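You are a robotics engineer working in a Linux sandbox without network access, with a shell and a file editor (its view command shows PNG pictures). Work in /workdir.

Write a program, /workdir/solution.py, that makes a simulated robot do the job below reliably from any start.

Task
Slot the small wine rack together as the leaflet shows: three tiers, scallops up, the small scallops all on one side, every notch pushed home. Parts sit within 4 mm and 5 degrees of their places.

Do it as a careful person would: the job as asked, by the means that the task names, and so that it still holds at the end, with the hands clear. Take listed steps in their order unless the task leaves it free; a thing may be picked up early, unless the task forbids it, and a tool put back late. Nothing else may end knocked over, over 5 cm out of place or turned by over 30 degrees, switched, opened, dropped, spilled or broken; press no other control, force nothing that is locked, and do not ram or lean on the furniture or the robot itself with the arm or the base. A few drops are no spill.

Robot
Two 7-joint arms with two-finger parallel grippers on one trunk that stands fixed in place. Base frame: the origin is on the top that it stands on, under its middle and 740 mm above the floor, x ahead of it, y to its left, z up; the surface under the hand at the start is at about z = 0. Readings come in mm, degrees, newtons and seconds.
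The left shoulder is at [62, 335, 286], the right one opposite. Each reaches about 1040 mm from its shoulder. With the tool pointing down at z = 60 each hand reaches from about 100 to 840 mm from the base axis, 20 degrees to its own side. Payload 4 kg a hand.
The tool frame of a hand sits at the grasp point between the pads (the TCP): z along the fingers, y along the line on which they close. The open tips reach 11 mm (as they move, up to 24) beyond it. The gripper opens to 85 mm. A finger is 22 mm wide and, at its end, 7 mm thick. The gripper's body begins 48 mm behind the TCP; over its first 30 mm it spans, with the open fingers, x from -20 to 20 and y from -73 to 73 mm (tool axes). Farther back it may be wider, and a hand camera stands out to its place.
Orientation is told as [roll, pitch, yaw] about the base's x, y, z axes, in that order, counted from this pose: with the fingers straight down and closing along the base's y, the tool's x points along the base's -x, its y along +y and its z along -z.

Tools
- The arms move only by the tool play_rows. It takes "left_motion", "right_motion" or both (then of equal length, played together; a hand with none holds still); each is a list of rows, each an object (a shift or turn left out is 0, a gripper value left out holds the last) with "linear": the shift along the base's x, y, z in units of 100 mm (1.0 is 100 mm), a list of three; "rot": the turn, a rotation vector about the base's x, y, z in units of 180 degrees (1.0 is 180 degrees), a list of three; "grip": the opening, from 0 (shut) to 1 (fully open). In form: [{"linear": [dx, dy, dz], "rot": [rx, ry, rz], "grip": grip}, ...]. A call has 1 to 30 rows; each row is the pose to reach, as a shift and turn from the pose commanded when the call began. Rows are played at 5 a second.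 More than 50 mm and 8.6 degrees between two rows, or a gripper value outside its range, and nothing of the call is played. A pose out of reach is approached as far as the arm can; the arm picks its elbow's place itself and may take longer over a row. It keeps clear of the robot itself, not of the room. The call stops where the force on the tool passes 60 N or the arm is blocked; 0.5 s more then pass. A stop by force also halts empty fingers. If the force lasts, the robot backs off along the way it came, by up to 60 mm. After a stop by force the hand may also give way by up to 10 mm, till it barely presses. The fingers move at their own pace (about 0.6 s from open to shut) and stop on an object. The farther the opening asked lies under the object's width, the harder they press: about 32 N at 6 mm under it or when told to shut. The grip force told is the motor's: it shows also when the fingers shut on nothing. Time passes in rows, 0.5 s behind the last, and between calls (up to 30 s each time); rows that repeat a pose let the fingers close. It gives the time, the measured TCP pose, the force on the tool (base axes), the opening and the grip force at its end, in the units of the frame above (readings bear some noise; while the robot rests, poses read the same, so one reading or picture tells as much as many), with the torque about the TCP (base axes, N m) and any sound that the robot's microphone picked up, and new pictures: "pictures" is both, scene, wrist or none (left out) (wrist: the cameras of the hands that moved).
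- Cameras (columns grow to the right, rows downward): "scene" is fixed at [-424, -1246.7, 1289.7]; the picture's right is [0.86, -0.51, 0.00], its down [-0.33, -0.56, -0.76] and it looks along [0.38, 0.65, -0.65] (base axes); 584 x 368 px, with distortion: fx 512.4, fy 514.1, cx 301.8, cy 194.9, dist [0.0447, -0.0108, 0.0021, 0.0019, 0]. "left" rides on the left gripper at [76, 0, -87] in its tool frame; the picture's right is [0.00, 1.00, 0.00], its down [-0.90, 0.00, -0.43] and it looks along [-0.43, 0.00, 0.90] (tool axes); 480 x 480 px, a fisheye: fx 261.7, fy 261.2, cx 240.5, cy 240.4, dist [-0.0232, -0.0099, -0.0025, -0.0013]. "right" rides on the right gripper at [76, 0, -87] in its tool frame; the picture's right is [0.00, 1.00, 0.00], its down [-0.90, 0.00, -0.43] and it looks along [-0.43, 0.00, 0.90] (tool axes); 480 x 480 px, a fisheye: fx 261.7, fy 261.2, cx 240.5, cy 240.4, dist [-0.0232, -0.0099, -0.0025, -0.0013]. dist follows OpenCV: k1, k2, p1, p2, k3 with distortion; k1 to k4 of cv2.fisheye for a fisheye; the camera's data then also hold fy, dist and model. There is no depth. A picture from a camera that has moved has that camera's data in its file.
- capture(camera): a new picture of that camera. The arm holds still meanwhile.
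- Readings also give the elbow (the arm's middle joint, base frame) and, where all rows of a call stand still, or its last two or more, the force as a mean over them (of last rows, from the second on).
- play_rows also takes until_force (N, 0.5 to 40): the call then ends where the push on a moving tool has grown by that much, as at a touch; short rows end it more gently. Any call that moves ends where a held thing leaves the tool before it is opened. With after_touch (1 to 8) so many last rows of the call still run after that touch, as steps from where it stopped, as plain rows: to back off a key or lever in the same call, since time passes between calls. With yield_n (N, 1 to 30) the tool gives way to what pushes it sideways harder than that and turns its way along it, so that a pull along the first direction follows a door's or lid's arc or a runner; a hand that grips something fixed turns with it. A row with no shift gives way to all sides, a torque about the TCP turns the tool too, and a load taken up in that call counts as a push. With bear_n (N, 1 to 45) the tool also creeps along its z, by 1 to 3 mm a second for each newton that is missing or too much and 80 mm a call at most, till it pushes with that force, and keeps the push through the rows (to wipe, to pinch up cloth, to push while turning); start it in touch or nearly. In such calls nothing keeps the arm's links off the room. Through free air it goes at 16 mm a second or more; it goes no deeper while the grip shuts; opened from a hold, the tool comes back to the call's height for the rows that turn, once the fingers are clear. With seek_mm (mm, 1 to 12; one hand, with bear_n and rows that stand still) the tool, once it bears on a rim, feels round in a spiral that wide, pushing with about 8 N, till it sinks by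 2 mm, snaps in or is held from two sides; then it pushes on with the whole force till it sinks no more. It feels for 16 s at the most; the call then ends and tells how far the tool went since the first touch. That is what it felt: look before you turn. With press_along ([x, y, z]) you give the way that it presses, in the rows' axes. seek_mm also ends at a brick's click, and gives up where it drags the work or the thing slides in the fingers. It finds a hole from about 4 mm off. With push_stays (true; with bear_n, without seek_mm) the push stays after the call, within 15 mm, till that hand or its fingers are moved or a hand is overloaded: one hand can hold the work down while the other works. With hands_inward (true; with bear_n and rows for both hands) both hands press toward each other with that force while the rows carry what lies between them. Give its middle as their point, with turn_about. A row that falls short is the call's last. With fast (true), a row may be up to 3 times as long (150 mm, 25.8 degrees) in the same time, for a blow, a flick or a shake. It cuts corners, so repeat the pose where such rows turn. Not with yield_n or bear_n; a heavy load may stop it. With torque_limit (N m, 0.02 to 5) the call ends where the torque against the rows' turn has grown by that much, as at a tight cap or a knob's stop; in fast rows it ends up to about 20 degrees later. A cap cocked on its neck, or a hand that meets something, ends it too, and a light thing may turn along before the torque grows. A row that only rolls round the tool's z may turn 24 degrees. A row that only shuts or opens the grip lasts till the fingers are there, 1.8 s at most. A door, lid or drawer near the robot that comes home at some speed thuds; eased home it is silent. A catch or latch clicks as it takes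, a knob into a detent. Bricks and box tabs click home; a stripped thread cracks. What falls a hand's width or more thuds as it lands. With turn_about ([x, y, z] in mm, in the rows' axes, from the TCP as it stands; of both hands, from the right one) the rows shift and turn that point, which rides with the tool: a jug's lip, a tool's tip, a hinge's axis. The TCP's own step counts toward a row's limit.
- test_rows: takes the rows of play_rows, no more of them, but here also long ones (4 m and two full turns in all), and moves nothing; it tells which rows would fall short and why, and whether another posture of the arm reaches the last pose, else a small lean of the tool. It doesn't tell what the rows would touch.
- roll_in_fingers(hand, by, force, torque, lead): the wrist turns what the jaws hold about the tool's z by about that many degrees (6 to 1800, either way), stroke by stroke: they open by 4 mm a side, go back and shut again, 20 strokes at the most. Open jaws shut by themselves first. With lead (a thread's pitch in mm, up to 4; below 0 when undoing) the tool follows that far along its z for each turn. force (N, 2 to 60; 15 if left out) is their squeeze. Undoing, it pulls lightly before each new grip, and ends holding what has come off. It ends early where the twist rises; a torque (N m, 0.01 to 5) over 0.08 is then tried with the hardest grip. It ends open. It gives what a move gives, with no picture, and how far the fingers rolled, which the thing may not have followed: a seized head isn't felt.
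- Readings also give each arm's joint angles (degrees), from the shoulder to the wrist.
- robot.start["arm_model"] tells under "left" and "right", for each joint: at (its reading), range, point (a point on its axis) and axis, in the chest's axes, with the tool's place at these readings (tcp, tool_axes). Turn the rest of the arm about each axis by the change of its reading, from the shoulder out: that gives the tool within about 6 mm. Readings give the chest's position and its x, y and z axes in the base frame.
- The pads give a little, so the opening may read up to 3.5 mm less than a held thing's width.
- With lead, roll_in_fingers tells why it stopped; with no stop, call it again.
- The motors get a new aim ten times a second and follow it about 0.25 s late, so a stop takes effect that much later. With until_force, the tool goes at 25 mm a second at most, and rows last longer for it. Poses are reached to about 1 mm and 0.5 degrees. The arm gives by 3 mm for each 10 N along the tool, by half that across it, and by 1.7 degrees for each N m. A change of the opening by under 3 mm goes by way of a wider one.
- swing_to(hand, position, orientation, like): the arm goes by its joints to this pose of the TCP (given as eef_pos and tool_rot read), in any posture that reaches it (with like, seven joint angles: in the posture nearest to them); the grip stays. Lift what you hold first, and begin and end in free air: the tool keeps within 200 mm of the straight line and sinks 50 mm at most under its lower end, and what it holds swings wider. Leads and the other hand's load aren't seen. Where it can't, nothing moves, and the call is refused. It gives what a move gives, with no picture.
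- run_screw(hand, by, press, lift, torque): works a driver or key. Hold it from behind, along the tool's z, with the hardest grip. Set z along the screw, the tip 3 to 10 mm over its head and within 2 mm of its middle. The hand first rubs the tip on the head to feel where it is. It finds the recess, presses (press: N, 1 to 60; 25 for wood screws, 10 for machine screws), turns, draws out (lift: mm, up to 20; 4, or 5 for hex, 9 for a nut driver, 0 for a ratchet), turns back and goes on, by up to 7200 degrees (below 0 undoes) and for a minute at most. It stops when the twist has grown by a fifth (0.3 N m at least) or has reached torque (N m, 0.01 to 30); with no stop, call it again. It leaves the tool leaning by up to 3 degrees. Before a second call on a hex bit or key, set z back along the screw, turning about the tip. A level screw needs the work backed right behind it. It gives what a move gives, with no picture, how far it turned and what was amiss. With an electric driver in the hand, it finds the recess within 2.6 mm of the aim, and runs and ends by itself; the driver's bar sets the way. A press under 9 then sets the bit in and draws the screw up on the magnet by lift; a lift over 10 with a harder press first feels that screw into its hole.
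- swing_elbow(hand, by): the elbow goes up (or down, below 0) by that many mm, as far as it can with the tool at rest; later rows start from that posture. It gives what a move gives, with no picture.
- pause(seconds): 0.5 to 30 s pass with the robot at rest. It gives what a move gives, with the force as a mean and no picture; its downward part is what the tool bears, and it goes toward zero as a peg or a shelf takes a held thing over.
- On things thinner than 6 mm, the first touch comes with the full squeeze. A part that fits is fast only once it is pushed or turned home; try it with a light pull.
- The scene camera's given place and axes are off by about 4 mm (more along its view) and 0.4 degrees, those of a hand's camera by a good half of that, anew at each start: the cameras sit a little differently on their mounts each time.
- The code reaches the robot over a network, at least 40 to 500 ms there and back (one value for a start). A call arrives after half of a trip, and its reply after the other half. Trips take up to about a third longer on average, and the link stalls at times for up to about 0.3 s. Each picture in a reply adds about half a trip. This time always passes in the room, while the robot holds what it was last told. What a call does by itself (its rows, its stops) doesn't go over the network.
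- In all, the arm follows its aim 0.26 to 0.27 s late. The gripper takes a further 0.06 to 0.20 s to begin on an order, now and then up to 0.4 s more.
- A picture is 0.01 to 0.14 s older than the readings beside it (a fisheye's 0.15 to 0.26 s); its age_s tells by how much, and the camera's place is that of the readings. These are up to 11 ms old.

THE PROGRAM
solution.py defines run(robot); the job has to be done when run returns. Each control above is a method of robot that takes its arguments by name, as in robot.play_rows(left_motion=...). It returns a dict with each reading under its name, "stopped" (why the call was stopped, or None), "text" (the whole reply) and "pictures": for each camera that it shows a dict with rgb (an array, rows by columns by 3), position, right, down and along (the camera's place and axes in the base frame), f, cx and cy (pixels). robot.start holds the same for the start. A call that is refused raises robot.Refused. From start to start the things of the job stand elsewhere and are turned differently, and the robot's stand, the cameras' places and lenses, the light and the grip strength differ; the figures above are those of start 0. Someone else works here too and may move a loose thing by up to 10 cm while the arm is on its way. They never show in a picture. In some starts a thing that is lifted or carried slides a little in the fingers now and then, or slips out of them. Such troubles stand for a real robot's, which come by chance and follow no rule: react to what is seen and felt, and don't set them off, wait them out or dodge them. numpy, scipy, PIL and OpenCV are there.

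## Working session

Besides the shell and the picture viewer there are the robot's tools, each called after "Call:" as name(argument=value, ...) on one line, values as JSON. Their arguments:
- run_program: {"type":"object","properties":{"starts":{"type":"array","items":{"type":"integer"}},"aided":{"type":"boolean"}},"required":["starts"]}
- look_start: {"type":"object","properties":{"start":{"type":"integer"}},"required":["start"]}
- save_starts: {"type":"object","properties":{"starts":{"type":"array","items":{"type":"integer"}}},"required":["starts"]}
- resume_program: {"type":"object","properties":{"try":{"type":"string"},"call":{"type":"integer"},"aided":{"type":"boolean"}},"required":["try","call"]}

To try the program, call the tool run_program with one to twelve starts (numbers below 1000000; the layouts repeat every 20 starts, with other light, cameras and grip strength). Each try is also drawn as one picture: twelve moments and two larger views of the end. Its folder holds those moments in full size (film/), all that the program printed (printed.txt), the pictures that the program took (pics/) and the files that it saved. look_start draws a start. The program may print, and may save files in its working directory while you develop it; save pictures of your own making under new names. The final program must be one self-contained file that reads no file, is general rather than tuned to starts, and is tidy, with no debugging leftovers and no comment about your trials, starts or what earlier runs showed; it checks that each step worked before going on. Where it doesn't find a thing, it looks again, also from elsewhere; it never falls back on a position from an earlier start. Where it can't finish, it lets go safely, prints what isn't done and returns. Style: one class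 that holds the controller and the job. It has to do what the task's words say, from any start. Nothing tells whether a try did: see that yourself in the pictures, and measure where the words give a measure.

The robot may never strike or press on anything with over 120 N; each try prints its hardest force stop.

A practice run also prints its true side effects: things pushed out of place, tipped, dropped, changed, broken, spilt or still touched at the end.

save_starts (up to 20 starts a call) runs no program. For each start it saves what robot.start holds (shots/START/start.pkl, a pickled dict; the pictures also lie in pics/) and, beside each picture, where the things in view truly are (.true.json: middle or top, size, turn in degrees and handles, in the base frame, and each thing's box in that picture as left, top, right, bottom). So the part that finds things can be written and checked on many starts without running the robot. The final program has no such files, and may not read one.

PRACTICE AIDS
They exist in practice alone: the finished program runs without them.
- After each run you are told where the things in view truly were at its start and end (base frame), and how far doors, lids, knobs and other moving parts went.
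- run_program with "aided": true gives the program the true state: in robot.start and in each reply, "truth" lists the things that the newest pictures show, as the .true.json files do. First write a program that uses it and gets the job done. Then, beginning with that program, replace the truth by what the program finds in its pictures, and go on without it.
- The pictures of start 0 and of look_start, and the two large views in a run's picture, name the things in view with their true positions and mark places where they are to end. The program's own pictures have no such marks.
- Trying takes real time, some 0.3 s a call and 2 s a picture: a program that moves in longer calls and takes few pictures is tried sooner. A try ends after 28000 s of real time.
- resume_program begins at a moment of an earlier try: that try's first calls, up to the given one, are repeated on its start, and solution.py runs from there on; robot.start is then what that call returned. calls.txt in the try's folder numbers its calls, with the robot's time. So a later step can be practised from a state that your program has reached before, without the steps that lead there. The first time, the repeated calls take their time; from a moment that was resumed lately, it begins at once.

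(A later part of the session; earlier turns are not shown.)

```bash
cd /workdir/dev; cat src/50_job.py
```

```text
    # ------------------------------------------------------------------ the job

    def survey(self, views=()):
        """Look the table over and find every loose part anew; what isn't found is looked for from elsewhere."""
        first, views = not self.parts, list(views)
        self.surveys = getattr(self, 'surveys', 0) + 1  #DBG
        if self.surveys > 5: raise RuntimeError('too many surveys')  #DBG
        seated = [part for part in self.parts if part.slot is not None]
        floor = max([0 if first else 300] + [self.part_column(part.kind, part.pose)[-1] + 80 for part in seated])
        for stations in SWEEPS:
            views += self.sweep([(x, step, max(z, floor), yaw) for x, step, z, yaw in stations])
            leaflet = self.find_leaflet(views)
            self.leaflet = self.leaflet if leaflet is None else leaflet
            kinds = [slot.kind for slot in self.slots if slot.part is None]
            self.parts = seated + self.find_parts(views, kinds, seated, calibrate=first)
            print('survey', self.state['time'], len(self.parts), [(p.kind[0], *np.round(p.pose[:2, 3]).astype(int).tolist()) for p in self.loose()], round(min([9] + [p.match for p in self.loose()]), 2))  #DBG
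            if self.leaflet is not None and len(self.parts) == len(self.slots):
                break
        if self.leaflet is None:
            raise RuntimeError("the leaflet can't be found, so the hands can't keep clear of it")
        self.in_doubt = False

    def twisted(self, hand):
        """Over many moves the arm's first and third joints wind up against each other."""
        return abs(self.state[hand + "_joint angles"][2]) > 48

    def retire(self, hand):
        """Take the hand to its place of rest, and unwind its arm there if need be."""
        if np.abs(untwist(inverse(self.rest_pose(hand)) @ self.tool(hand))).max() > 5:
            self.travel({hand: self.rest_pose(hand)}, floor=TRAVEL_HEIGHT)
        if self.twisted(hand):
            first, second, third, fourth, _, sixth, seventh = self.state[hand + "_joint angles"]
            print('  UNWIND', self.state['time'], hand, self.state[hand + "_joint angles"])  #DBG
            self.state = self.robot.swing_to(hand=hand, position=self.state[hand + "_eef_pos"],
                                             orientation=self.state[hand + "_tool_rot"],
                                             like=[first - third, second, 0, fourth, 0, sixth, seventh])
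            self.aim[hand] = self.tool(hand)
            print('  UNWOUND', self.state['time'], hand, self.state[hand + "_joint angles"])  #DBG

    def holding(self, hand):
        return abs(self.opening(hand) - THICK) < 3.5

    def pick(self, move):
        """Look at the part from above, take it, and tell whether it is in the hand."""
        hand, part = move.hand, move.part
        part.pose, part.give = move.source, STANDING_GIVE
        over = raised(part.pose @ move.hold, max(TRAVEL_HEIGHT - move.hold[2, 3], 70))
        self.in_doubt = True
        if not self.travel({hand: over}, floor=TRAVEL_HEIGHT, opening=APPROACH_OPENING, pictures=True):
            return False
        view = self.look(hand)
        self.fit([view], [part], self.parts, (5, 3, 2))
        print('  pick', self.state['time'], untwist(inverse(move.source) @ part.pose)[[0, 1, 5]], round(part.match, 2), 'surprise', self.surprise(view))  #DBG
        if part.match < 0.45 or self.surprise(view) > 250:
            return False
        grip = part.pose @ move.hold
        columns = self.surroundings(hand, part).columns
        if self.clearance(apply(grip, self.hand_points), columns).min() < 1:
            self.in_doubt = False
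            return False
        self.move(hand, raised(grip, max(self.shapes[part.kind].height, 44) + 32 - move.hold[2, 3]))
        if self.move(hand, grip, 10.0, until_force=TOUCH):
            print('  touched', untwist(inverse(grip) @ self.tool(hand)), self.state[hand + '_ft_force'])  #DBG
            self.move(hand, over)
            return False
        self.set_fingers(hand, 0, pictures=True)
        if not self.holding(hand):
            print('  width', self.opening(hand))  #DBG
            self.let_go(hand)
            return False
        self.in_doubt = False
        part.held, part.hold, part.pose = hand, move.hold, inverse(self.tool(hand)) @ part.pose
        self.centre_in_fingers(part)
        self.calibrate_on(self.look(hand), part)
        return True

    def calibrate_on(self, view, part):
        """A board that is gripped but still stands on the table has a known pose: true up the camera on it."""
        before = dict(self.mount), dict(self.fringe), self.mount_trust
        p0 = part.pose  #DBG
        part.give = FIRM_GIVE
        self.fit([view], [part], self.parts, (4, 3, 2), calibrate=True)
        print('  calib', untwist(inverse(p0) @ part.pose)[0].round(1), round(part.match, 2), untwist(inverse(before[0][view.hand]) @ self.mount[view.hand]), round(self.fringe[view.hand], 2))  #DBG
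        if part.match < 0.55:
            self.mount, self.fringe, self.mount_trust = before
        self.centre_in_fingers(part)

    @staticmethod
    def centre_in_fingers(part):
        """Between the pads a board can only shift and turn in its own plane."""
        part.pose = inverse(part.hold) @ twist(untwist(part.hold @ part.pose) * (1, 0, 1, 0, 1, 0))

    def follow_slide(self, view, part):
        """Measure how the part lies in the fingers now; tell whether that is clear."""
        before, part.give = part.pose, HELD_GIVE
        self.fit([view], [part], self.parts, (6, 4, 3, 2))
        slide = untwist(inverse(before) @ part.pose)
        print('  held', slide, round(part.match, 2), part.expected, 'w', self.opening(part.held))  #DBG
        if np.abs(slide).max() < 0.7:
            part.pose = before
        self.centre_in_fingers(part)
        return part.match > 0.4

    def let_go(self, hand):
        self.set_fingers(hand, APPROACH_OPENING)
        self.move(hand, raised(self.aim[hand], 55), 18.0)

    def supports(self, slot):
        return [other.part for other in self.slots if slot is not None and other.tier == slot.tier - 1]

    def seat(self, slot, target, views):
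        """Where a board belongs, going by the notches of the two that carry it; None if they aren't there."""
        supports = self.supports(slot)
        olds = [p.pose for p in supports]  #DBG
        for part in supports:
            part.pose, part.give = upright(*part.pose[:2, 3], yaw_of(part.pose), LEVELS[slot.tier - 1]), RACK_GIVE
        self.fit(views, supports, self.parts, (4, 3, 2))
        notches = []
        for part in supports:
            shape = self.shapes[part.kind]
            ends = apply(part.pose, corners(np.array([-1, 1]) * (shape.length / 2 - NOTCH_INSET), (0,), (shape.height - NOTCH_DEPTH,)))
            notches.append(ends[np.linalg.norm(ends - target[:3, 3], axis=1).argmin(), :2])
        line = (notches[0] - notches[1]) * np.sign((notches[0] - notches[1]) @ target[:2, 0])
        print('  seat', [(untwist(inverse(o) @ p.pose)[[0, 1, 3, 5]], round(p.match, 2), p.expected) for o, p in zip(olds, supports)], 'span', round(np.linalg.norm(line), 2))  #DBG
        if sum(part.match * part.expected for part in supports) < 0.4 * sum(part.expected for part in supports):
            return None
        return upright(*np.mean(notches, axis=0), np.degrees(np.arctan2(line[1], line[0])), LEVELS[slot.tier])

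    def misfit(self, part, target):
        """How far the held part's notches are from their places: along, across and in height."""
        reach = self.shapes[part.kind].length / 2 - NOTCH_INSET
        ends = corners((-reach, reach), (0,), (0,))
        return np.abs(apply(inverse(target) @ self.tool(part.held) @ part.pose, ends) - ends).max(axis=0)

    def lower(self, hand, part, target, overlap):
        """Go down till the part touches, and push it into its notches if it has any to enter."""
        goal = target @ inverse(part.pose)
        free = self.settle(hand, raised(goal, overlap / 2 + 3))
        t0, e0 = self.state['time'], untwist(inverse(target) @ self.tool(hand) @ part.pose)  #DBG
        if free:
            self.move(hand, raised(goal, -5), 6.0, until_force=TOUCH)
        print('  down', t0, e0[[0, 1, 5]], untwist(inverse(target) @ self.tool(hand) @ part.pose), self.state[hand + '_ft_force'])  #DBG
        if overlap and self.holding(hand):
            self.play({hand: [self.aim[hand]]}, rest=4, bear_n=PUSH, press_along=[0, 0, -1])
            print('  bear', untwist(inverse(target) @ self.tool(hand) @ part.pose), self.state[hand + '_ft_force'], self.state[hand + '_moment'])  #DBG
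        self.move(hand, raised(self.aim[hand], (self.tool(hand) - self.aim[hand])[2, 3]), pictures=True)

    def place(self, hand, part, target, slot):
        """Carry the held part to its target and set it down or slot it in; tell whether it is there."""
        overlap = OVERLAP if self.supports(slot) else 0.0
        if not self.travel({hand: raised(target @ inverse(part.pose), overlap + 50)}, pictures=True):
            return False
        views = [self.look(hand)]
        if not (self.holding(hand) and self.follow_slide(views[0], part)):
            return False
        for attempt, (along, across, yaw) in enumerate(NUDGES):
            if overlap:
                self.move(hand, raised(target @ inverse(part.pose), overlap + 12), 20.0, rest=1, pictures=True)
                views[1:] = [self.look(hand)]
                if not (self.holding(hand) and self.follow_slide(views[1], part)):
                    return False
                target = self.seat(slot, target, views)
                if target is None:
                    return False
            self.lower(hand, part, target @ upright(along, across, yaw) if overlap else target, overlap)
            if not (self.holding(hand) and self.follow_slide(self.look(hand), part)):
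                return False
            misfit = self.misfit(part, target)
            print('  misfit', self.state['time'], misfit)  #DBG
            exact = slot is not None and slot.tier == 0 and len(self.open_slots(["foot"])) == 1
            height = (self.tool(hand) @ part.pose - target)[2, 3]
            if abs(height) < 2.8 and misfit[2] < 5.0 and misfit[1] < (1.0 + 0.2 * attempt if exact else 5.0):
                self.release(hand, part, slot, target[2, 3])
                return True
            self.move(hand, raised(self.aim[hand], 8 + overlap / 2), 8.0)
        return False

    def release(self, hand, part, slot, level):
        pose = self.tool(hand) @ part.pose
        part.held, part.slot, part.pose = None, slot, upright(*pose[:2, 3], yaw_of(pose), level)
        self.let_go(hand)
        if slot is not None:
            slot.part = part
            if len(self.open_slots(["foot"])) == 1:
                self.site = max((way @ inverse(slot.local) for way in both_ways(part.pose)),
                                key=lambda site: site[:2, 0] @ self.site[:2, 0])

    def carry_out(self, move):
        hand, part = move.hand, move.part
        print('MOVE', self.state['time'], part.kind, hand, part.pose[:2, 3], '->', move.target[:3, 3], 'slot' if move.slot else 'PARK', 'hold', move.hold[[0, 2], 3], round(np.degrees(np.arcsin(move.hold[0, 2]))), round(move.cost, 1))  #DBG
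        self.retire(HANDS[hand == "left"])
        if self.twisted(hand):
            self.retire(hand)
        if self.pick(move):
            self.move(hand, raised(self.aim[hand], 30), 15.0)
            if not self.place(hand, part, move.target, move.slot):
                self.put_back(move)

    def put_back(self, move):
        """After a move that failed: stand the part where it came from, or give it up as lost."""
        hand, part = move.hand, move.part
        self.in_doubt = True
        print('  PUTBACK', self.state['time'], self.holding(hand), self.tool(hand)[:3, 3])  #DBG
        if self.holding(hand) and not self.place(hand, part, move.source, None) and self.holding(hand):
            raise RuntimeError("a board can't be set down")
        if part.held:
            self.parts = [other for other in self.parts if other is not part]
            self.let_go(hand)

    def work(self):
        np.set_printoptions(precision=1, suppress=True, linewidth=200, legacy='1.25')  #DBG
        try:
            self.survey([self.look("right")] + self.find_wall())
            self.choose_site()
            for _ in range(40):
                if not self.open_slots(BOARDS):
                    break
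                if self.in_doubt:
                    self.survey()
                self.carry_out(self.next_move())
            for hand in HANDS:
                self.retire(hand)
            print("done", self.state['time'])
        except RuntimeError as problem:
            print("Not finished:", problem)
            self.debug_look()  #DBG

    def debug_look(self):  #DBG
        self.robot.pause(seconds=1.5)  #DBG
        for camera in ('left', 'right', 'scene'): self.robot.capture(camera=camera)  #DBG
```

```bash
cd /workdir/dev; cat src/20_vision.py src/35_find.py
```

```text
    # ------------------------------------------------------------------ board models

    @staticmethod
    def outline(kind):
        """The board's outline in its x-z plane, counter-clockwise."""
        length, height, notched_below, scallop = BOARDS[kind]
        end = length / 2
        inner, outer = end - NOTCH_INSET - NOTCH_WIDTH / 2, end - NOTCH_INSET + NOTCH_WIDTH / 2
        notch = [(inner - LEAD_IN, 0), (inner, LEAD_IN), (inner, NOTCH_DEPTH),
                 (outer, NOTCH_DEPTH), (outer, LEAD_IN), (outer + LEAD_IN, 0)]
        half = (notch if notched_below else []) + [(end, 0), (end, height - CORNER), (end - CORNER, height)]
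        half += [(x, height - z) for x, z in reversed(notch)]
        if scallop:
            width, depth = scallop
            radius = (width ** 2 + depth ** 2) / (2 * depth)
            arc = np.linspace(1, -1, 15) * np.arcsin(width / radius)
            half += [(SCALLOP_AT + radius * np.sin(a), height - depth + radius * (1 - np.cos(a))) for a in arc]
        return np.array(half + [(-x, z) for x, z in reversed(half)], float)

    def make_shape(self, kind):
        """Points on a board's edges with the faces that meet there, and a raster of its outline."""
        length, height = BOARDS[kind][:2]
        ring = self.outline(kind)
        steps = np.roll(ring, -1, axis=0) - ring
        sizes = np.linalg.norm(steps, axis=1)
        along = np.c_[steps[:, 0], 0 * sizes, steps[:, 1]] / sizes[:, None]
        normals = np.c_[along[:, 2], 0 * sizes, -along[:, 0]]
        across = np.array([0.0, 1.0, 0.0])
        rows = []
        for i, (x, z) in enumerate(ring):
            vertex = np.array([x, 0.0, z])
            count = int(np.ceil(sizes[i] / 7.0)) if sizes[i] > 2 else 0
            for k in range(count):
                for side in (-1, 1):
                    point = vertex + along[i] * sizes[i] * (k + 0.5) / count + side * across * THICK / 2
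                    rows.append((point, along[i], normals[i], side * across))
            if normals[i] @ normals[i - 1] < 0.9:
                rows += [(vertex + y * across, across, normals[i - 1], normals[i]) for y in (-5.0, 0.0, 5.0)]
        points, tangents, first, second = (np.array(column) for column in zip(*rows))
        raster = np.zeros((int(height * 4) + 1, int(length * 4) + 1), np.uint8)
        cv2.fillPoly(raster, [np.round((ring + (length / 2, 0)) * 4).astype(np.int32)], 1)
        raster = cv2.erode(raster, np.ones((3, 3), np.uint8), borderValue=0) > 0
        grid = corners(np.linspace(-length / 2 + 3, length / 2 - 3, int(length / 6)), (0,),
                       np.linspace(3, height - 3, min(8, int(height / 6))))
        body = grid[raster[(grid[:, 2] * 4).astype(int), ((grid[:, 0] + length / 2) * 4).astype(int)]]
        low, high = np.array([-length / 2, -THICK / 2, 0]), np.array([length / 2, THICK / 2, height])
        hull = corners(np.linspace(low[0], high[0], int(length / 12)), (low[1], high[1]), (0, height))
        return Record(length=length, height=height, points=points, tangents=tangents, first=first, second=second,
                      raster=raster, body=body, hull=hull, low=low, high=high)

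    def hidden_by(self, kind, pose, eye, points):
        """Which points lie behind this board, seen from the eye."""
        shape = self.shapes[kind]
        back = inverse(pose)
        starts = apply(back, points)
        rays = apply(back, eye) - starts
        distance = np.linalg.norm(rays, axis=1)
        rays = rays / distance[:, None] + 1e-9
        near, far = (shape.low + 0.2 - starts) / rays, (shape.high - 0.2 - starts) / rays
        enter = np.maximum(np.minimum(near, far).max(axis=1), 0.6)
        leave = np.minimum(np.maximum(near, far).min(axis=1), distance)
        hidden = enter < leave
        depths = enter[hidden, None] + (leave - enter)[hidden, None] * np.linspace(0, 1, 16)
        inside = starts[hidden, None] + rays[hidden, None] * depths[..., None]
        cells = shape.raster[(inside[..., 2] * 4).astype(int), ((inside[..., 0] + shape.length / 2) * 4).astype(int)]
        hidden[hidden] = cells.any(axis=1)
        return hidden

    # ------------------------------------------------------------------ pictures

    def make_view(self, hand, picture):
        """A hand camera's picture with its wood mask and the pixels that the gripper leaves free."""
        view = Record(hand=hand, tool=self.tool(hand), image=np.asarray(picture["rgb"], np.float32),
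                      focal=np.array([picture["f"], picture["fy"]]), centre=np.array([picture["cx"], picture["cy"]]),
                      dist=np.asarray(picture["dist"], float))
        opening = self.opening(hand)
        free = np.zeros(view.image.shape[:2], np.uint8)
        cv2.circle(free, tuple(int(c) for c in view.centre), int(view.focal[0]), 1, -1)
        free[:3] = free[-3:] = free[:, :3] = free[:, -3:] = 0
        lens = frame(LENS_AXES, LENS_AT) @ self.mount[hand]
        for solid in self.gripper_solids(opening):
            dense = (solid[:, None, None] + np.linspace(0, 1, 5)[:, None] * (solid - solid[:, None])[:, :, None])
            pixels = self.to_pixels(view, apply(inverse(lens), dense.reshape(-1, 3)))
            cv2.fillConvexPoly(free, cv2.convexHull(np.round(pixels).astype(np.int32)), 0)
        view.free = cv2.erode(free, np.ones((5, 5), np.uint8)) > 0
        smooth = cv2.GaussianBlur(view.image, (0, 0), 0.8) + 4.0
        light = smooth.sum(axis=2)
        unclipped = view.free & (smooth.max(axis=2) < 252)
        bright = unclipped & (light > np.percentile(light[unclipped], 70))
        redness = np.log(smooth[..., 0] / smooth[..., 1])
        view.redness = redness - np.median(redness[bright])
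        view.light = light / np.median(light[bright])
        view.wood = (view.redness > 0.065) & (view.light < 0.95) & view.free
        view.white = float(np.median(light[bright])) / 3
        return view

    @staticmethod
    def finger_tip(opening):
        """How far the finger tips reach beyond the TCP."""
        return np.sqrt(57.2 ** 2 - (opening / 2 - 5.5) ** 2) - 33.0

    def gripper_solids(self, opening):
        """Convex pieces, as corner points in the tool frame, that hide the scene from the hand's camera."""
        half, tip = opening / 2, self.finger_tip(opening)
        solids = [corners((-14, 14), (-30, 30), (-47, -80))]
        for side in (-1, 1):
            solids.append(corners((-12, 12), (side * half, side * (half + 13)), (tip - 38, tip + 1)))
            solids.append(np.r_[corners((-16, 16), (side * half, side * (half + 30)), (tip - 40,)),
                                corners((-21, 21), (side * 6, side * 74), (-78,))])
        return solids

    @staticmethod
    def to_pixels(view, points):
        """Fisheye projection of points given in the camera's own frame."""
        radius = np.hypot(points[..., 0], points[..., 1]) + 1e-9
        angle = np.minimum(np.arctan2(radius, points[..., 2]), 1.45)
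        bent = angle * np.polyval(np.r_[view.dist[::-1], 1.0], angle ** 2)
        return points[..., :2] * (bent / radius)[..., None] * view.focal + view.centre

    def camera(self, view):
        return view.tool @ frame(LENS_AXES, LENS_AT) @ self.mount[view.hand]

    def project(self, view, points):
        return self.to_pixels(view, apply(inverse(self.camera(view)), points))

    @staticmethod
    def lookup(mask, pixels):
        """The values of a mask at these pixels; nothing outside the picture."""
        cells = np.round(pixels).astype(int)
        columns, rows = np.clip(cells[..., 0], 0, mask.shape[1] - 1), np.clip(cells[..., 1], 0, mask.shape[0] - 1)
        return mask[rows, columns] * ((columns == cells[..., 0]) & (rows == cells[..., 1]))

    @staticmethod
    def pose_in(part, view):
        """Where a part is in this view: a held part's pose is kept in the tool frame."""
        return view.tool @ part.pose if part.held else part.pose

    # ------------------------------------------------------------------ fitting boards to edges

    def find_edges(self, view, part, others, reach):
        """Match the part's visible edges to the picture, up to reach pixels from where they are expected."""
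        shape, pose = self.shapes[part.kind], self.pose_in(part, view)
        eye = self.camera(view)[:3, 3]
        sight = apply(inverse(pose), eye) - shape.points
        sight /= np.linalg.norm(sight, axis=1)[:, None]
        facing = np.c_[(sight * shape.first).sum(axis=1), (sight * shape.second).sum(axis=1)]
        rim = facing.min(axis=1) < 0.04
        points = apply(pose, shape.points)
        pixels = self.project(view, points)
        keep = (facing.max(axis=1) > 0.1) & self.lookup(view.free, pixels)
        if reach > 3.5:
            keep &= rim
        for other in others:
            if keep.any():
                keep[keep] = ~self.hidden_by(other.kind, self.pose_in(other, view), eye, points[keep])
        if keep.sum() < 4:
            return None
        points, pixels, rim = points[keep], pixels[keep], rim[keep]
        tangents = self.project(view, points + 0.5 * shape.tangents[keep] @ pose[:3, :3].T) - pixels
        stretch = np.linalg.norm(tangents, axis=1)
        tangents /= stretch[:, None] + 1e-9
        normals = np.c_[-tangents[:, 1], tangents[:, 0]]
        outward = self.project(view, points + 0.3 * (shape.first + shape.second)[keep] @ pose[:3, :3].T) - pixels
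        normals *= np.where((outward * normals).sum(axis=1) < 0, -1, 1)[:, None]

        offsets = np.arange(-reach - 1.5, reach + 1.6, 0.5)
        strips = (pixels[:, None] + offsets[:, None] * normals[:, None]).astype(np.float32)
        profile = sum(cv2.remap(view.image, strips + np.float32(k * tangents[:, None]), None, cv2.INTER_LINEAR)
                      for k in (-1.0, 0.0, 1.0)) / (3 * view.white)
        change = profile[:, 4:] + profile[:, 3:-1] - profile[:, 1:-3] - profile[:, :-4]
        slope = np.linalg.norm(change, axis=2) / 5.2
        offsets = offsets[2:-2]
        peak = (slope[:, 1:-1] >= slope[:, :-2]) & (slope[:, 1:-1] > slope[:, 2:])
        if reach > 3.5:
            peak &= change[:, 1:-1].sum(axis=2) > 0
        merit = peak * slope[:, 1:-1] * np.exp(-0.5 * (offsets[1:-1] / (0.8 * reach)) ** 2)
        best, rows = merit.argmax(axis=1) + 1, np.arange(len(points))
        before, strength, after = slope[rows, best - 1], slope[rows, best], slope[rows, best + 1]
        offset = offsets[best] + 0.25 * (after - before) / np.maximum(2 * strength - before - after, 1e-6)
        found = pixels + offset[:, None] * normals
        good = (merit.max(axis=1) > 0) & (strength > 0.015) & (stretch * np.linalg.norm(points - eye, axis=1) > 30)
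        good &= self.lookup(view.free, found) & (self.lookup(view.redness, found - 2 * normals) > 0.06)
        clear = rim & (self.lookup(view.redness, found + 3 * normals) < 0.08)
        weight = np.where(clear, 1.0, 0.25) * np.minimum(1.0, strength / 0.08) ** 2
        return Record(view=view, part=part, points=shape.points[keep][good], normals=normals[good], found=found[good],
                      weight=weight[good], clear=clear[good], expected=len(points))

    def linearise(self, edges):
        """Residuals in pixels, and their slopes for a twist of the part and of the camera, each in its own frame."""
        view = edges.view
        relative = inverse(self.camera(view)) @ self.pose_in(edges.part, view)
        seen = apply(relative, edges.points)
        pixels = self.to_pixels(view, seen)
        residual = ((edges.found - pixels) * edges.normals).sum(axis=1) - self.fringe[view.hand] * edges.clear
        slope = np.stack([((self.to_pixels(view, seen + 0.01 * unit) - pixels) * edges.normals).sum(axis=1) / 0.01
                          for unit in np.eye(3)], axis=1)
        own = slope @ relative[:3, :3]
        return (residual, np.c_[own, np.radians(np.cross(edges.points, own))],
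                -np.c_[slope, np.radians(np.cross(seen, slope)), -1.0 * edges.clear])

    def fit(self, views, parts, scene, reaches, calibrate=False):
        """Refine the poses of parts (and the cameras' mounts) on the edges in these views.

        A part's give holds the spread allowed around its pose, per axis of its own frame."""
        starts = [part.pose.copy() for part in parts]
        size = 6 * len(parts) + 14
        camera_at = {hand: 6 * len(parts) + 7 * i for i, hand in enumerate(HANDS)}
        prior = block_diag(*[np.diag(part.give ** -2.0) for part in parts], self.mount_trust)
        camera_drift = np.zeros(14)
        for reach in reaches:
            matches = [(i, self.find_edges(view, part, scene, reach)) for view in views for i, part in enumerate(parts)]
            matches = [(i, edges) for i, edges in matches if edges and len(edges.points)]
            for _ in range(3):
                normal, pull = np.zeros((size, size)), np.zeros(size)
                for i, edges in matches:
                    edges.residual, of_part, of_camera = self.linearise(edges)
                    weight = edges.weight / (1 + (edges.residual / (0.25 * reach)) ** 2) ** 2 / 0.5 ** 2
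                    slopes = np.c_[of_part, of_camera * calibrate]
                    cells = np.r_[6 * i + np.arange(6), camera_at[edges.view.hand] + np.arange(7)]
                    normal[np.ix_(cells, cells)] += slopes.T @ (slopes * weight[:, None])
                    pull[cells] += slopes.T @ (edges.residual * weight)
                drift = [untwist(inverse(start) @ part.pose) for start, part in zip(starts, parts)]
                step = np.linalg.solve(normal + prior, pull - prior @ np.concatenate(drift + [camera_drift]))
                camera_drift += step[-14:]
                for i, part in enumerate(parts):
                    part.pose = part.pose @ twist(step[6 * i:6 * i + 6])
                for hand, at in camera_at.items():
                    self.mount[hand] = self.mount[hand] @ twist(step[at:at + 6])
                    self.fringe[hand] += step[at + 6]
        covariance = np.linalg.inv(normal + prior)
        spread = np.sqrt(np.diag(covariance))
        if calibrate:
            self.mount_trust = np.linalg.inv(covariance[-14:, -14:] + np.diag(np.tile(MOUNT_WANDER, 2) ** 2))
        for i, part in enumerate(parts):
            own = [edges for j, edges in matches if j == i]
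            part.expected = sum(edges.expected for edges in own)
            part.match = sum((np.abs(edges.residual) < 0.8).sum() for edges in own) / max(part.expected, 1)
            part.spread = spread[6 * i:6 * i + 6]
        return matches


    def layer(self, views, z):
        """For each cell of a level grid over the table: how many views see it, and how many of them see wood."""
        xs, ys = np.arange(TABLE_BACK, TABLE_FRONT, GRID), self.table_left + np.arange(-TABLE_WIDTH - 20, 30, GRID)
        points = corners(xs, ys, (z,)).reshape(len(xs), len(ys), 3)
        seen, wood = np.zeros((2, len(xs), len(ys)), np.float32)
        for view in views:
            cover = self.lookup(view.free + np.uint8(view.wood), self.project(view, points))
            seen += cover > 0
            wood += cover > 1
        return Record(points=points, seen=seen, wood=wood)

    def solid_layer(self, views, z):
        """Cells that no view sees through."""
        layer = self.layer(views, z)
        layer.values = np.clip(1 - (layer.seen - layer.wood) / 2.5, 0, 1) * np.minimum(layer.wood / 2, 1)
        return layer

    @staticmethod
    def scan(layers, patterns, yaws, count):
        """The best places (score, pose) for patterns of weighted points, one pattern for each layer."""
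        half = int(max(np.linalg.norm(points, axis=1).max() for points, _ in patterns) / GRID) + 2
        best, best_yaw = np.full((2,) + layers[0].values.shape, -1.0)
        for yaw in yaws:
            score = 0
            for layer, (points, weights) in zip(layers, patterns):
                cells = np.round(points @ turn("z", yaw)[:2, :2].T / GRID).astype(int) + half
                kernel = np.zeros((2 * half + 1, 2 * half + 1), np.float32)
                np.add.at(kernel, tuple(cells.T), weights)
                score = score + cv2.filter2D(layer.values, -1, kernel, borderType=cv2.BORDER_CONSTANT)
            best_yaw[score > best] = yaw
            best = np.maximum(best, score)
        places = []
        for _ in range(count):
            cell = np.unravel_index(best.argmax(), best.shape)
            pose = upright(*layers[0].points[cell][:2], best_yaw[cell])
            places.append((best[cell], pose))
            local = np.abs(apply(inverse(pose), layers[0].points))
            best[(local[..., 0] < 45) & (local[..., 1] < 11)] = -1
        return places

    @staticmethod
    def bar_pattern(length, width):
        """Wood over a bar's footprint, and less of it beside the bar and beyond its ends."""
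        points = corners(np.arange(-length / 2 - 20, length / 2 + 20, 1.5), np.arange(-90, 90.1, 1.5), (0,))[:, :2]
        along, across = (np.abs(points) - (length / 2, width / 2)).T
        inside = (along < -2) & (across < -2)
        beside = (along < 0) & (across > 3) & (across < 9)
        beyond = (along > 3) & (across < -2)
        weights = inside / inside.sum() - 0.35 * beside / beside.sum() - 0.2 * beyond / beyond.sum()
        return points[weights != 0], weights[weights != 0]

    def find_leaflet(self, views):
        """The pose of the middle of the sheet's lower edge, found by its drawings; None if they don't show."""
        across, layers, patterns = np.arange(-SHEET_WIDTH / 2, SHEET_WIDTH / 2, 1.5), [], []
        for slope in (23, 40, 60, 78, 120, 145):
            layer = self.layer(views, slope * np.cos(np.radians(SHEET_LEAN)))
            layer.values = layer.wood / np.maximum(layer.seen, 1)
            inked = sum((across > a) & (across < b) for a, b, low, high in DRAWINGS if low < slope < high) > 0
            points = np.c_[np.full(len(across), slope * np.sin(np.radians(SHEET_LEAN))), across]
            layers.append(layer)
            patterns.append((points, (inked / inked.sum() - ~inked / (~inked).sum()) / 6))
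        (score, pose), = self.scan(layers, patterns, np.arange(-15, 15.1, 1.5), 1)
        return pose if score > 0.4 else None

    def support(self, views, part):
        """The share of the part's body that these views show as wood."""
        seen = wood = 0
        for view in views:
            pixels = self.project(view, apply(self.pose_in(part, view), self.shapes[part.kind].body))
            seen += self.lookup(view.free, pixels).sum()
            wood += self.lookup(view.wood, pixels).sum()
        return wood / max(seen, 1)

    def overlaps(self, part, others):
        """Whether the part would run through one of the others."""
        points = apply(part.pose, self.shapes[part.kind].body)
        for other in others:
            shape, local = self.shapes[other.kind], apply(inverse(other.pose), points)
            if ((local > shape.low - (0, 5, 0)) & (local < shape.high + (0, 5, 0))).all(axis=1).mean() > 0.04:
                return True
        return False

    @staticmethod
    def new_part(kind, pose):
        return Record(kind=kind, pose=pose, held=None, slot=None, give=STANDING_GIVE, match=0.0, expected=0)

    def find_parts(self, views, kinds, known, calibrate=False):
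        """Standing parts of these kinds, apart from the known ones: bars of solid cells, tested on their edges."""
        found = []
        for group, z in ((("side",), 92), (("bottle", "neck"), 17), (("foot",), 17)):
            count = len(found) + sum(kind in group for kind in kinds)
            if len(found) == count:
                continue
            pattern = self.bar_pattern(self.shapes[group[0]].length, THICK)
            layer = self.solid_layer(views, z)
            for other in known + found:
                column = self.part_column(other.kind, other.pose)
                layer.values.flat[np.maximum(*self.gaps(layer.points.reshape(-1, 3), column))[0] < 3] = 0
            for score, pose in self.scan([layer], [pattern], np.arange(0, 180, 2.0), 30):
                part, scene = self.new_part(group[0], pose), known + found
                if len(found) < count and score > 0.4 and not self.overlaps(part, scene):
                    self.fit(views, [part], scene + [part], (5, 4, 3))
                    if self.support(views, part) > 0.93 and not self.overlaps(part, scene):
                        found.append(part)
        if found:
            self.fit(views, found, known + found, (4, 3, 2), calibrate)
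            self.sort_rails(views, [part for part in found if part.kind == "bottle"], kinds, known + found)
            self.fit(views, found, known + found, (3, 2, 2), calibrate)
        return [part for part in found if part.match > 0.45]

    def sort_rails(self, views, rails, kinds, scene):
        """Tell neck rails from bottle rails by which scallops fit their edges."""
        leads = []
        for rail in rails:
            matches = []
            for rail.kind in ("neck", "bottle"):
                self.fit(views, [rail], scene, (2,))
                matches.append(rail.match)
            leads.append(matches[0] - matches[1])
        necks = np.clip((np.array(leads) > 0).sum(), len(rails) - kinds.count("bottle"), kinds.count("neck"))
        for index in np.argsort(leads)[::-1][:necks]:
            rails[index].kind = "neck"

    def surprise(self, view):
        """How many pixels over the table show wood where nothing is known to be."""
        low, high = (TABLE_BACK + 60, self.table_left - TABLE_WIDTH + 30), (self.table_front(), self.table_left - 5)
        ring = corners(*zip(low, high), (0,))[[0, 1, 3, 2]]
        rim = np.vstack([np.linspace(a, b, 60) for a, b in zip(ring, np.roll(ring, -1, axis=0))])
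        mask = np.zeros(view.wood.shape, np.uint8)
        cv2.fillPoly(mask, [np.int32(self.project(view, rim))], 1)
        sheet = self.leaflet @ frame(turn("y", SHEET_LEAN))
        pieces = [apply(sheet, corners((-15, 15), (y, y + 60), (z, z + 60)))
                  for y in np.arange(-SHEET_WIDTH / 2, SHEET_WIDTH / 2, 60) for z in np.arange(0, SHEET_HEIGHT, 60)]
        for part in self.parts:
            shape = self.shapes[part.kind]
            cuts = np.linspace(shape.low[0] - 3, shape.high[0] + 3, 7)
            pieces += [apply(self.pose_in(part, view), corners(cuts[i:i + 2], (-12, 12), (0, shape.height + 2))) for i in range(6)]
        for piece in pieces:
            cv2.fillConvexPoly(mask, cv2.convexHull(np.int32(np.round(self.project(view, piece)))), 0)
        mask *= view.wood & (view.redness > 0.16)
        self.surprise_mask = mask  #DBG
        return int(cv2.morphologyEx(mask, cv2.MORPH_OPEN, np.ones((5, 5), np.uint8)).sum())
```

```bash
cd /workdir/dev; cat rec.py ed.py ev.py replay.py off.py base.py t17.py t13.py t14.py both.sh pics.py; ls /workdir/runs | tail -30
```

```text
class Recorder:
    def __init__(self, robot):
        self.robot, self.Refused, self.start, self.log = robot, robot.Refused, robot.start, []
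        self.keep("start", {}, robot.start)

    def keep(self, name, kw, r):
        c = {k: v for k, v in r.items() if k != "pictures"}
        c["pictures"] = {h: {a: (cv2.imencode(".png", b)[1] if a == "rgb" else b) for a, b in p.items()} for h, p in (r.get("pictures") or {}).items()}
        self.log.append((name, kw, c))

    def __getattr__(self, name):
        def call(**kw):
            r = getattr(self.robot, name)(**kw)
            self.keep(name, kw, r)
            return r
        return call


plain_run = run


def run(robot):
    import pickle
    recorder = Recorder(robot)
    try:
        plain_run(recorder)
    finally:
        pickle.dump(recorder.log, open("log.pkl", "wb"))
def sub(f,a,b):
    p='/workdir/dev/src/'+f;t=open(p).read();assert t.count(a)==1,(f,a,t.count(a));open(p,'w').write(t.replace(a,b))
def between(f,a,z,b):
    """replace from the start of a up to (not including) z"""
    p='/workdir/dev/src/'+f;t=open(p).read();assert t.count(a)==1,(f,a,t.count(a));i=t.index(a);j=t.index(z,i+1) if z else len(t);open(p,'w').write(t[:i]+b+t[j:])
import sys,glob,re,os,numpy as np
for d in sorted(glob.glob(f'/workdir/runs/{sys.argv[1]}_*'),key=lambda d:int(d.split('start')[1])):
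    f=d+'/debug.txt' if os.path.exists(d+'/debug.txt') else d+'/printed.txt'
    out=[];mv=''
    for l in open(f):
        l=l.rstrip()
        if l.startswith('MOVE'):
            mv=' '.join(l.split()[1:4])
            if 'PARK' in l: out.append('park')
        elif l.startswith('  held'):
            v=np.array(l[l.index('[')+1:l.index(']')].split(),float)
            if abs(v).max()>2.5: out.append(f'slide({mv}: {v[[0,2,4]]})')
        elif l.startswith('  misfit'):
            v=np.array(l[l.index('[')+1:l.index(']')].split(),float)
            if v[2]>5: out.append(f'stuck({mv})')
        elif l.startswith('  pick'):
            if int(l.split()[-1])>200 or float(l.split()[-3])<.6: out.append(f'pick?({mv} {l.split()[-3]} {l.split()[-1]})')
        elif l.startswith('survey'): out.append('S'+l.split()[2])
        elif l.startswith('  STOP'): out.append(f'STOP({mv} {l[7:70]})')
        elif l.split()[0] in('width','touched','PUTBACK','ROUTE','Not','done','FALLEN','RIGHT') or l.startswith('The'): out.append(l.strip()[:90])
    print(d.split('start')[1],' | '.join(out))
"""Replay a run's log through the current source (replies are taken in order, whatever is asked)."""
import sys,pickle,cv2,numpy as np
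class End(Exception): pass
class Replay:
    class Refused(Exception): pass
        s.L=pickle.load(open(path+'/log.pkl','rb'));s.i=0;s.start=s.get()
    def get(s,name=None):
        if s.i>=len(s.L): raise End
        n,kw,c=s.L[s.i];s.i+=1
        if name and n!=name: print('DIVERGED at',s.i-1,n,name);raise End
        c=dict(c);c['pictures']={h:dict(p,rgb=cv2.imdecode(p['rgb'],1)) for h,p in c['pictures'].items()}
        return c
    def __getattr__(s,name): return lambda **kw: s.get(name)
def builder(path,src='/workdir/solution.py'):
    ns={};exec(open(src).read(),ns);R=Replay(path);return ns,ns['RackBuilder'](R)
from vt import *
import cam,glob
SRC=sorted(glob.glob('/workdir/dev/src/*.py'))
def source():
    return open(SRC[0]).read()+'class Job:\n'+''.join(open(f).read() for f in SRC[1:])
exec(source())
def blank(state=None):
    J=Job.__new__(Job);J.shapes={k:J.make_shape(k) for k in BOARDS};J.mount={h:np.eye(4) for h in HANDS};J.fringe={h:-.4 for h in HANDS};J.state=state
    return J
def load(path):
    L=pickle.load(open(path+'/log.pkl','rb'))
    for n,kw,c in L:
        for h,p in c['pictures'].items(): p['rgb']=cv2.imdecode(p['rgb'],1)
    return L
def survey_views(path,n=14):
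    L=load(path);J=blank();V=[]
    for name,kw,c in L:
        if name!='capture': J.state=c
        for h in HANDS:
            if h in c['pictures']: V.append(J.make_view(h,c['pictures'][h]))
    return J,V

def rundir(s): return (glob.glob(f'/workdir/runs/00[67]_start{s}'))[0]
def true_parts(s):
    return [Record(kind=KIND[t['name']],pose=upright(*t['centre'][:2],t['yaw']),held=False,give=np.array([9,9,.01,.001,.001,5])) for t in cam.truth(s%20) if t['name'] in KIND]
def render(J,v,P):
    m=np.zeros((480,480),np.uint8)
    for p in P:
        ring=J.outline(p.kind);d=[]
        for a,b in zip(ring,np.roll(ring,-1,0)):
            n=max(1,int(np.linalg.norm(b-a)/8));d+=[a+(b-a)*k/n for k in range(n)]
        d=np.array(d)
        A,B=[J.project(v,apply(J.pose_in(p,v),np.c_[d[:,0],0*d[:,0]+y,d[:,1]])) for y in(-9,9)]
        for q in(A,B): cv2.fillPoly(m,[np.round(q*8).astype(np.int32)],1,shift=3)
        for i in range(len(d)): cv2.fillConvexPoly(m,np.round(np.array([A[i-1],A[i],B[i],B[i-1]])*8).astype(np.int32),1,shift=3)
    return m>0
def load_some(path,idx):
    L=pickle.load(open(path+'/log.pkl','rb'))
    return L
def view_at(J,L,i,h):
    c=L[i][2];J.state=c;p=dict(c['pictures'][h])
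    if p['rgb'].ndim<3: p['rgb']=cv2.imdecode(p['rgb'],1)
    return J.make_view(h,p)
def at_time(L,t): return [i for i,(n,k,c) in enumerate(L) if abs(c.get('time',-9)-t)<.05 and c['pictures']][0]
def g(v): return (255*(v.image/255.)**.7).astype(np.uint8)
import numpy as np, pickle, json
from scipy.spatial.transform import Rotation as Rot
R0=np.diag([-1.,1.,-1.])
def RPY(r,p,y): return Rot.from_euler('xyz',[r,p,y],degrees=True).as_matrix()@R0
class B:
    def __init__(s,robot):
        s.r=robot; s.last=robot.start; s.cmd={}
        for h in('left','right'): s.sync(h)
        s.shots=[]
    def pose(s,h): return np.array(s.last[h+'_eef_pos'],float),RPY(*s.last[h+'_tool_rot'])
    def sync(s,h): s.cmd[h]=s.pose(h)
    def go(s,h,p=None,R=None,grip=None,step=40,ang=8,hold=1,**kw):
        p0,Ra=s.cmd[h]
        p=p0 if p is None else np.array(p,float); R=Ra if R is None else R
        rv=Rot.from_matrix(R@Ra.T).as_rotvec(degrees=True)
        n=int(max(1,np.ceil(np.linalg.norm(p-p0)/step),np.ceil(np.linalg.norm(rv)/ang)))
        fr=[(i+1)/n for i in range(n)]+[1]*hold
        f0=0
        while fr:
            ch,fr=fr[:30],fr[30:]
            rows=[]
            for f in ch:
                row={'linear':((p-p0)*(f-f0)/100).tolist(),'rot':(rv*(f-f0)/180).tolist()}
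                if grip is not None: row['grip']=grip
                rows.append(row)
            f0=ch[-1]
            s.last=s.r.play_rows(**{h+'_motion':rows},**kw)
            if s.last['stopped']:
                print('stopped',s.last['stopped']); s.sync(h); return s.last
        s.cmd[h]=(p,R)
        return s.last
    def shot(s,h,tag=''):
        r=s.r.capture(camera=h); 
        d=dict(r['pictures'][h]); d['tag']=tag; d['cam']=h; d['truth']=r.get('truth'); d['read']={k:v for k,v in r.items() if k not in('pictures','truth')}
        s.shots.append(d); return d
    def save(s): pickle.dump(s.shots,open('shots.pkl','wb'))
from scipy.optimize import least_squares
def fk(m,q):
    R=np.eye(3);t=np.zeros(3);pts=[]
    for p,a,q0,qq in zip(m['point'],m['axis'],m['at'],q):
        p=np.array(p);a=np.array(a)/np.linalg.norm(a)
        pts.append(R@p+t)
        Q=Rot.from_rotvec(a*np.radians(qq-q0)).as_matrix()
        t=t+R@(p-Q@p);R=R@Q
    c=np.array([0,0,285.9])
    return R@np.array(m['tcp'])+t+c,R@np.array(m['tool_axes']).T,np.array(pts)+c
def ik(m,h,p,R):
    p=np.array(p,float);w=p-309.5*R[:,2];sh=np.array([60,330 if h=='left' else -330,286.]);d=w-sh
    az=np.degrees(np.arctan2(d[1],d[0]));best=None
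    for j7 in(-120,0,120):
        q0=np.array([-az if h=='left' else az,25,0,100,0,55,j7.__float__()])
        def f(q):
            a,b,_=fk(m,q)
            return np.r_[a-p,Rot.from_matrix(b@R.T).as_rotvec()*300,q[2]*0.05]
        lo,hi=np.array(m['range']).T
        r=least_squares(f,np.clip(q0,lo+1,hi-1),bounds=(lo,hi))
        if best is None or r.cost<best.cost: best=r
    return best.x,best.cost
def swing(b,h,p,R):
    q,c=ik(b.r.start['arm_model'][h],h,p,R)
    e=Rot.from_matrix(R@R0.T).as_euler('xyz',degrees=True)
    b.last=b.r.swing_to(hand=h,position=list(map(float,p)),orientation=e.tolist(),like=q.tolist())
    b.cmd[h]=(np.array(p,float),R)
    print('swing',h,np.round(q),round(c,1),b.last[h+'_joint angles'],b.last[h+'_eef_pos'],b.last[h+'_tool_rot'],b.last['time'],b.last['stopped'])
def show(b,h,tag=''):
    r=b.last
    print(tag,r['time'],h,r[h+'_eef_pos'],r[h+'_tool_rot'],'F',r[h+'_ft_force'],'M',r[h+'_moment'],'w',r[h+'_grip_width'],r[h+'_gripper_force'],'q',r[h+'_joint angles'],'elb',r[h+'_elbow'])
import pickle,sys,numpy as np
from scipy.spatial.transform import Rotation as Rot
np.set_printoptions(precision=0,suppress=True,linewidth=200)
def swivel(c,h):
    sh=np.array([60,330 if h=='left' else -330,286.]);R=Rot.from_euler('xyz',c[h+'_tool_rot'],degrees=True).as_matrix()@np.diag([-1,1,-1.])
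    w=np.array(c[h+'_eef_pos'])-309.5*R[:,2]-sh;e=np.array(c[h+'_elbow'])-sh;u=w/np.linalg.norm(w)
    up=np.array([0,0,1])-u[2]*u;up/=np.linalg.norm(up);return np.degrees(np.arctan2(e@np.cross(up,u),e@up)),np.degrees(np.arctan2(w[1],w[0]))
if __name__=='__main__':
  L=pickle.load(open(sys.argv[1]+'/log.pkl','rb'));last={}
  for h in sys.argv[3:]:
    last=None
    for n,kw,c in L:
        if 'time' not in c or h+'_eef_pos' not in c or c['time']>float(sys.argv[2]): continue
        p=np.array(c[h+'_eef_pos'])
        if last is None or np.linalg.norm(p-last)>60:
            s,b=swivel(c,h);print(h[0],round(c['time']),p,round(c[h+'_tool_rot'][2]),'q',np.array(c[h+'_joint angles']),'swivel',round(s),'bear',round(b));last=p
from off import *
import sys,time,re
for s in map(int,sys.argv[1:]):
    J,V=survey_views(rundir(s));J.table_left=float(open(rundir(s)+'/printed.txt').read().split()[0]);T=true_parts(s)
    t0=time.time();X=J.find_leaflet(V);t1=time.time()
    t=[t for t in cam.truth(s) if t['name']=='leaflet'][0];L=upright(*t['centre'][:2],t['yaw']+90)@frame(origin=(-96.5,0,0))
    P=J.find_parts(V,STOCK,[],True);t2=time.time()
    print(s,'leaf',round(J.leaf_score,2),None if X is None else untwist(inverse(L)@X)[[0,1,5]],'n',len(P),'time',round(t1-t0,1),round(t2-t1,1),round(time.time()-t2,1))
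    E=[]
    for p in P:
        q=min(T,key=lambda q:np.linalg.norm((q.pose-p.pose)[:3,3]));e=(inverse(q.pose)@p.pose);e=np.r_[e[:2,3],wrap(yaw_of(e),180)];E.append(e)
        if q.kind!=p.kind or max(abs(e))>2.0 or p.match<.55: print('   BAD',p.kind,q.kind,e,round(p.match,2))
    print('    max err',np.abs(E).max(0),'min final',round(min(p.match for p in P),2),J.leads)
from off import *
import sys,time
def setup(s):
    J=blank({h+'_joint angles':[0]*7 for h in HANDS});J.table_left=float(open(rundir(s%20)+'/printed.txt').read().split()[0])
    J.parts=[J.new_part(p.kind,p.pose) for p in true_parts(s)]
    t=[t for t in cam.truth(s) if t['name']=='leaflet'][0];J.leaflet=upright(*t['centre'][:2],t['yaw']+90)@frame(origin=(-96.5,0,0))
    J.hand_points=J.make_hand();J.slots=J.make_slots();J.holds={k:J.make_holds(k) for k in BOARDS};J.aim={h:J.rest_pose(h) for h in HANDS}
    return J
def draw(J,im,c,th=1,col=None):
    u=c[2:4];v=np.array([-u[1],u[0]]);q=np.array([c[:2]+i*u*(c[4]+c[6])+j*v*(c[5]+c[6]) for i,j in[(1,1),(1,-1),(-1,-1),(-1,1)]])
    cv2.polylines(im,[np.c_[240-q[:,1]*.3,250-q[:,0]*.3].astype(np.int32)],True,col,th)
COL={'foot':(0,160,0),'neck':(255,0,0),'bottle':(0,0,255),'side':(160,0,160)}
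def go(J,h,G,floor=0):
    J.state[h+'_joint angles'][6]=(J.winding(h,J.aim[h])[1]-180)*(1 if h=='left' else -1)
    r=J.route(h,G,floor);J.aim[h]=G;return r
def simulate(J,s):
    t0=time.time();J.choose_site();t1=time.time();log=[]
    im=np.full((280,480,3),255,np.uint8)
    for c in J.fixtures(): draw(J,im,c,1,(170,170,170))
    for p in J.parts: draw(J,im,J.part_column(p.kind,p.pose),1,COL[p.kind])
    draw(J,im,J.site_column(),2,(0,0,0));cv2.putText(im,str(s),(5,15),0,.5,(0,0,0))
    while any(sl.part is None for sl in J.slots) and len(log)<25:
        try: m=J.next_move()
        except RuntimeError as e: log.append('FAIL '+str(e));break
        o=HANDS[m.hand=='left'];J.aim[o]=J.rest_pose(o)
        go(J,m.hand,raised(m.source@m.hold,90),140);J.aim[m.hand]=m.source@m.hold
        m.part.held=m.hand;m.part.pose=inverse(m.hold)
        r=go(J,m.hand,raised(m.target@m.hold,60));J.aim[m.hand]=raised(m.target@m.hold,70)
        cv2.polylines(im,[np.array([(240-p[1,3]*.3,250-p[0,3]*.3) for p in r],np.int32)],False,(255,160,0) if m.hand=='left' else (0,180,180))
        m.part.held=None;m.part.pose=m.target;m.part.slot=m.slot
        if m.slot: m.slot.part=m.part
        else: draw(J,im,J.part_column(m.part.kind,m.target),2,COL[m.part.kind])
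        tilt=np.degrees(np.arcsin(m.hold[0,2]))
        log.append(f"{'' if m.slot else 'PARK-'}{m.part.kind[0]}{m.hand[0].upper()}"+(f"t{tilt:.0f}" if abs(tilt)>1 else '')+(f"o{m.hold[0,3]:.0f}" if abs(m.hold[0,3])>1 else '')+f":{m.cost:.0f}")
    print(s,J.site[:2,3],round(yaw_of(J.site)),'cost',round(J.site_cost,1),'t',round(t1-t0,1),round(time.time()-t1,1),' '.join(log),flush=True)
    return im
if __name__=='__main__':
  for s in map(int,sys.argv[1:]): Image.fromarray(simulate(setup(s),s)).save(f'/tmp/plan{s}.png')
export OMP_NUM_THREADS=1 OPENBLAS_NUM_THREADS=1; (python $1 0 1 2 3 4 5 6 7 8 9 > /tmp/a.txt 2>&1 & python $1 10 11 12 13 14 15 16 17 18 19 > /tmp/b.txt 2>&1; wait); cat /tmp/a.txt /tmp/b.txt
"""pics.py RUN t1 t2 ... : wrist pictures at these times, side by side"""
import sys,pickle,cv2,numpy as np
from PIL import Image
L=pickle.load(open('/workdir/runs/'+sys.argv[1]+'/log.pkl','rb'));ims=[];t=0
want=[float(a) for a in sys.argv[2:]]
for n,kw,c in L:
    t=c.get('time',t)
    if any(abs(t-w)<.06 for w in want):
        for h,p in c['pictures'].items():
            if h=='scene': continue
            im=(255*(cv2.imdecode(p['rgb'],1)/255.)**.7).astype(np.uint8);cv2.putText(im,f'{t} {h}',(5,15),0,.5,(255,255,0));ims.append(im)
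while len(ims)%3 and len(ims)>3: ims.append(0*ims[0])
Image.fromarray(np.vstack([np.hstack(ims[i:i+3]) for i in range(0,len(ims),3)])).save('/workdir/view/a.png')
007_start11
007_start12
007_start13
007_start14
007_start15
007_start16
007_start17
007_start18
007_start19
007_start3
008_start1
008_start2
008_start3
008_start4
009_start1
009_start2
009_start3
009_start4
010_start25
010_start26
010_start27
010_start28
010_start29
010_start30
010_start31
010_start32
010_start33
010_start34
010_start35
010_start36
```

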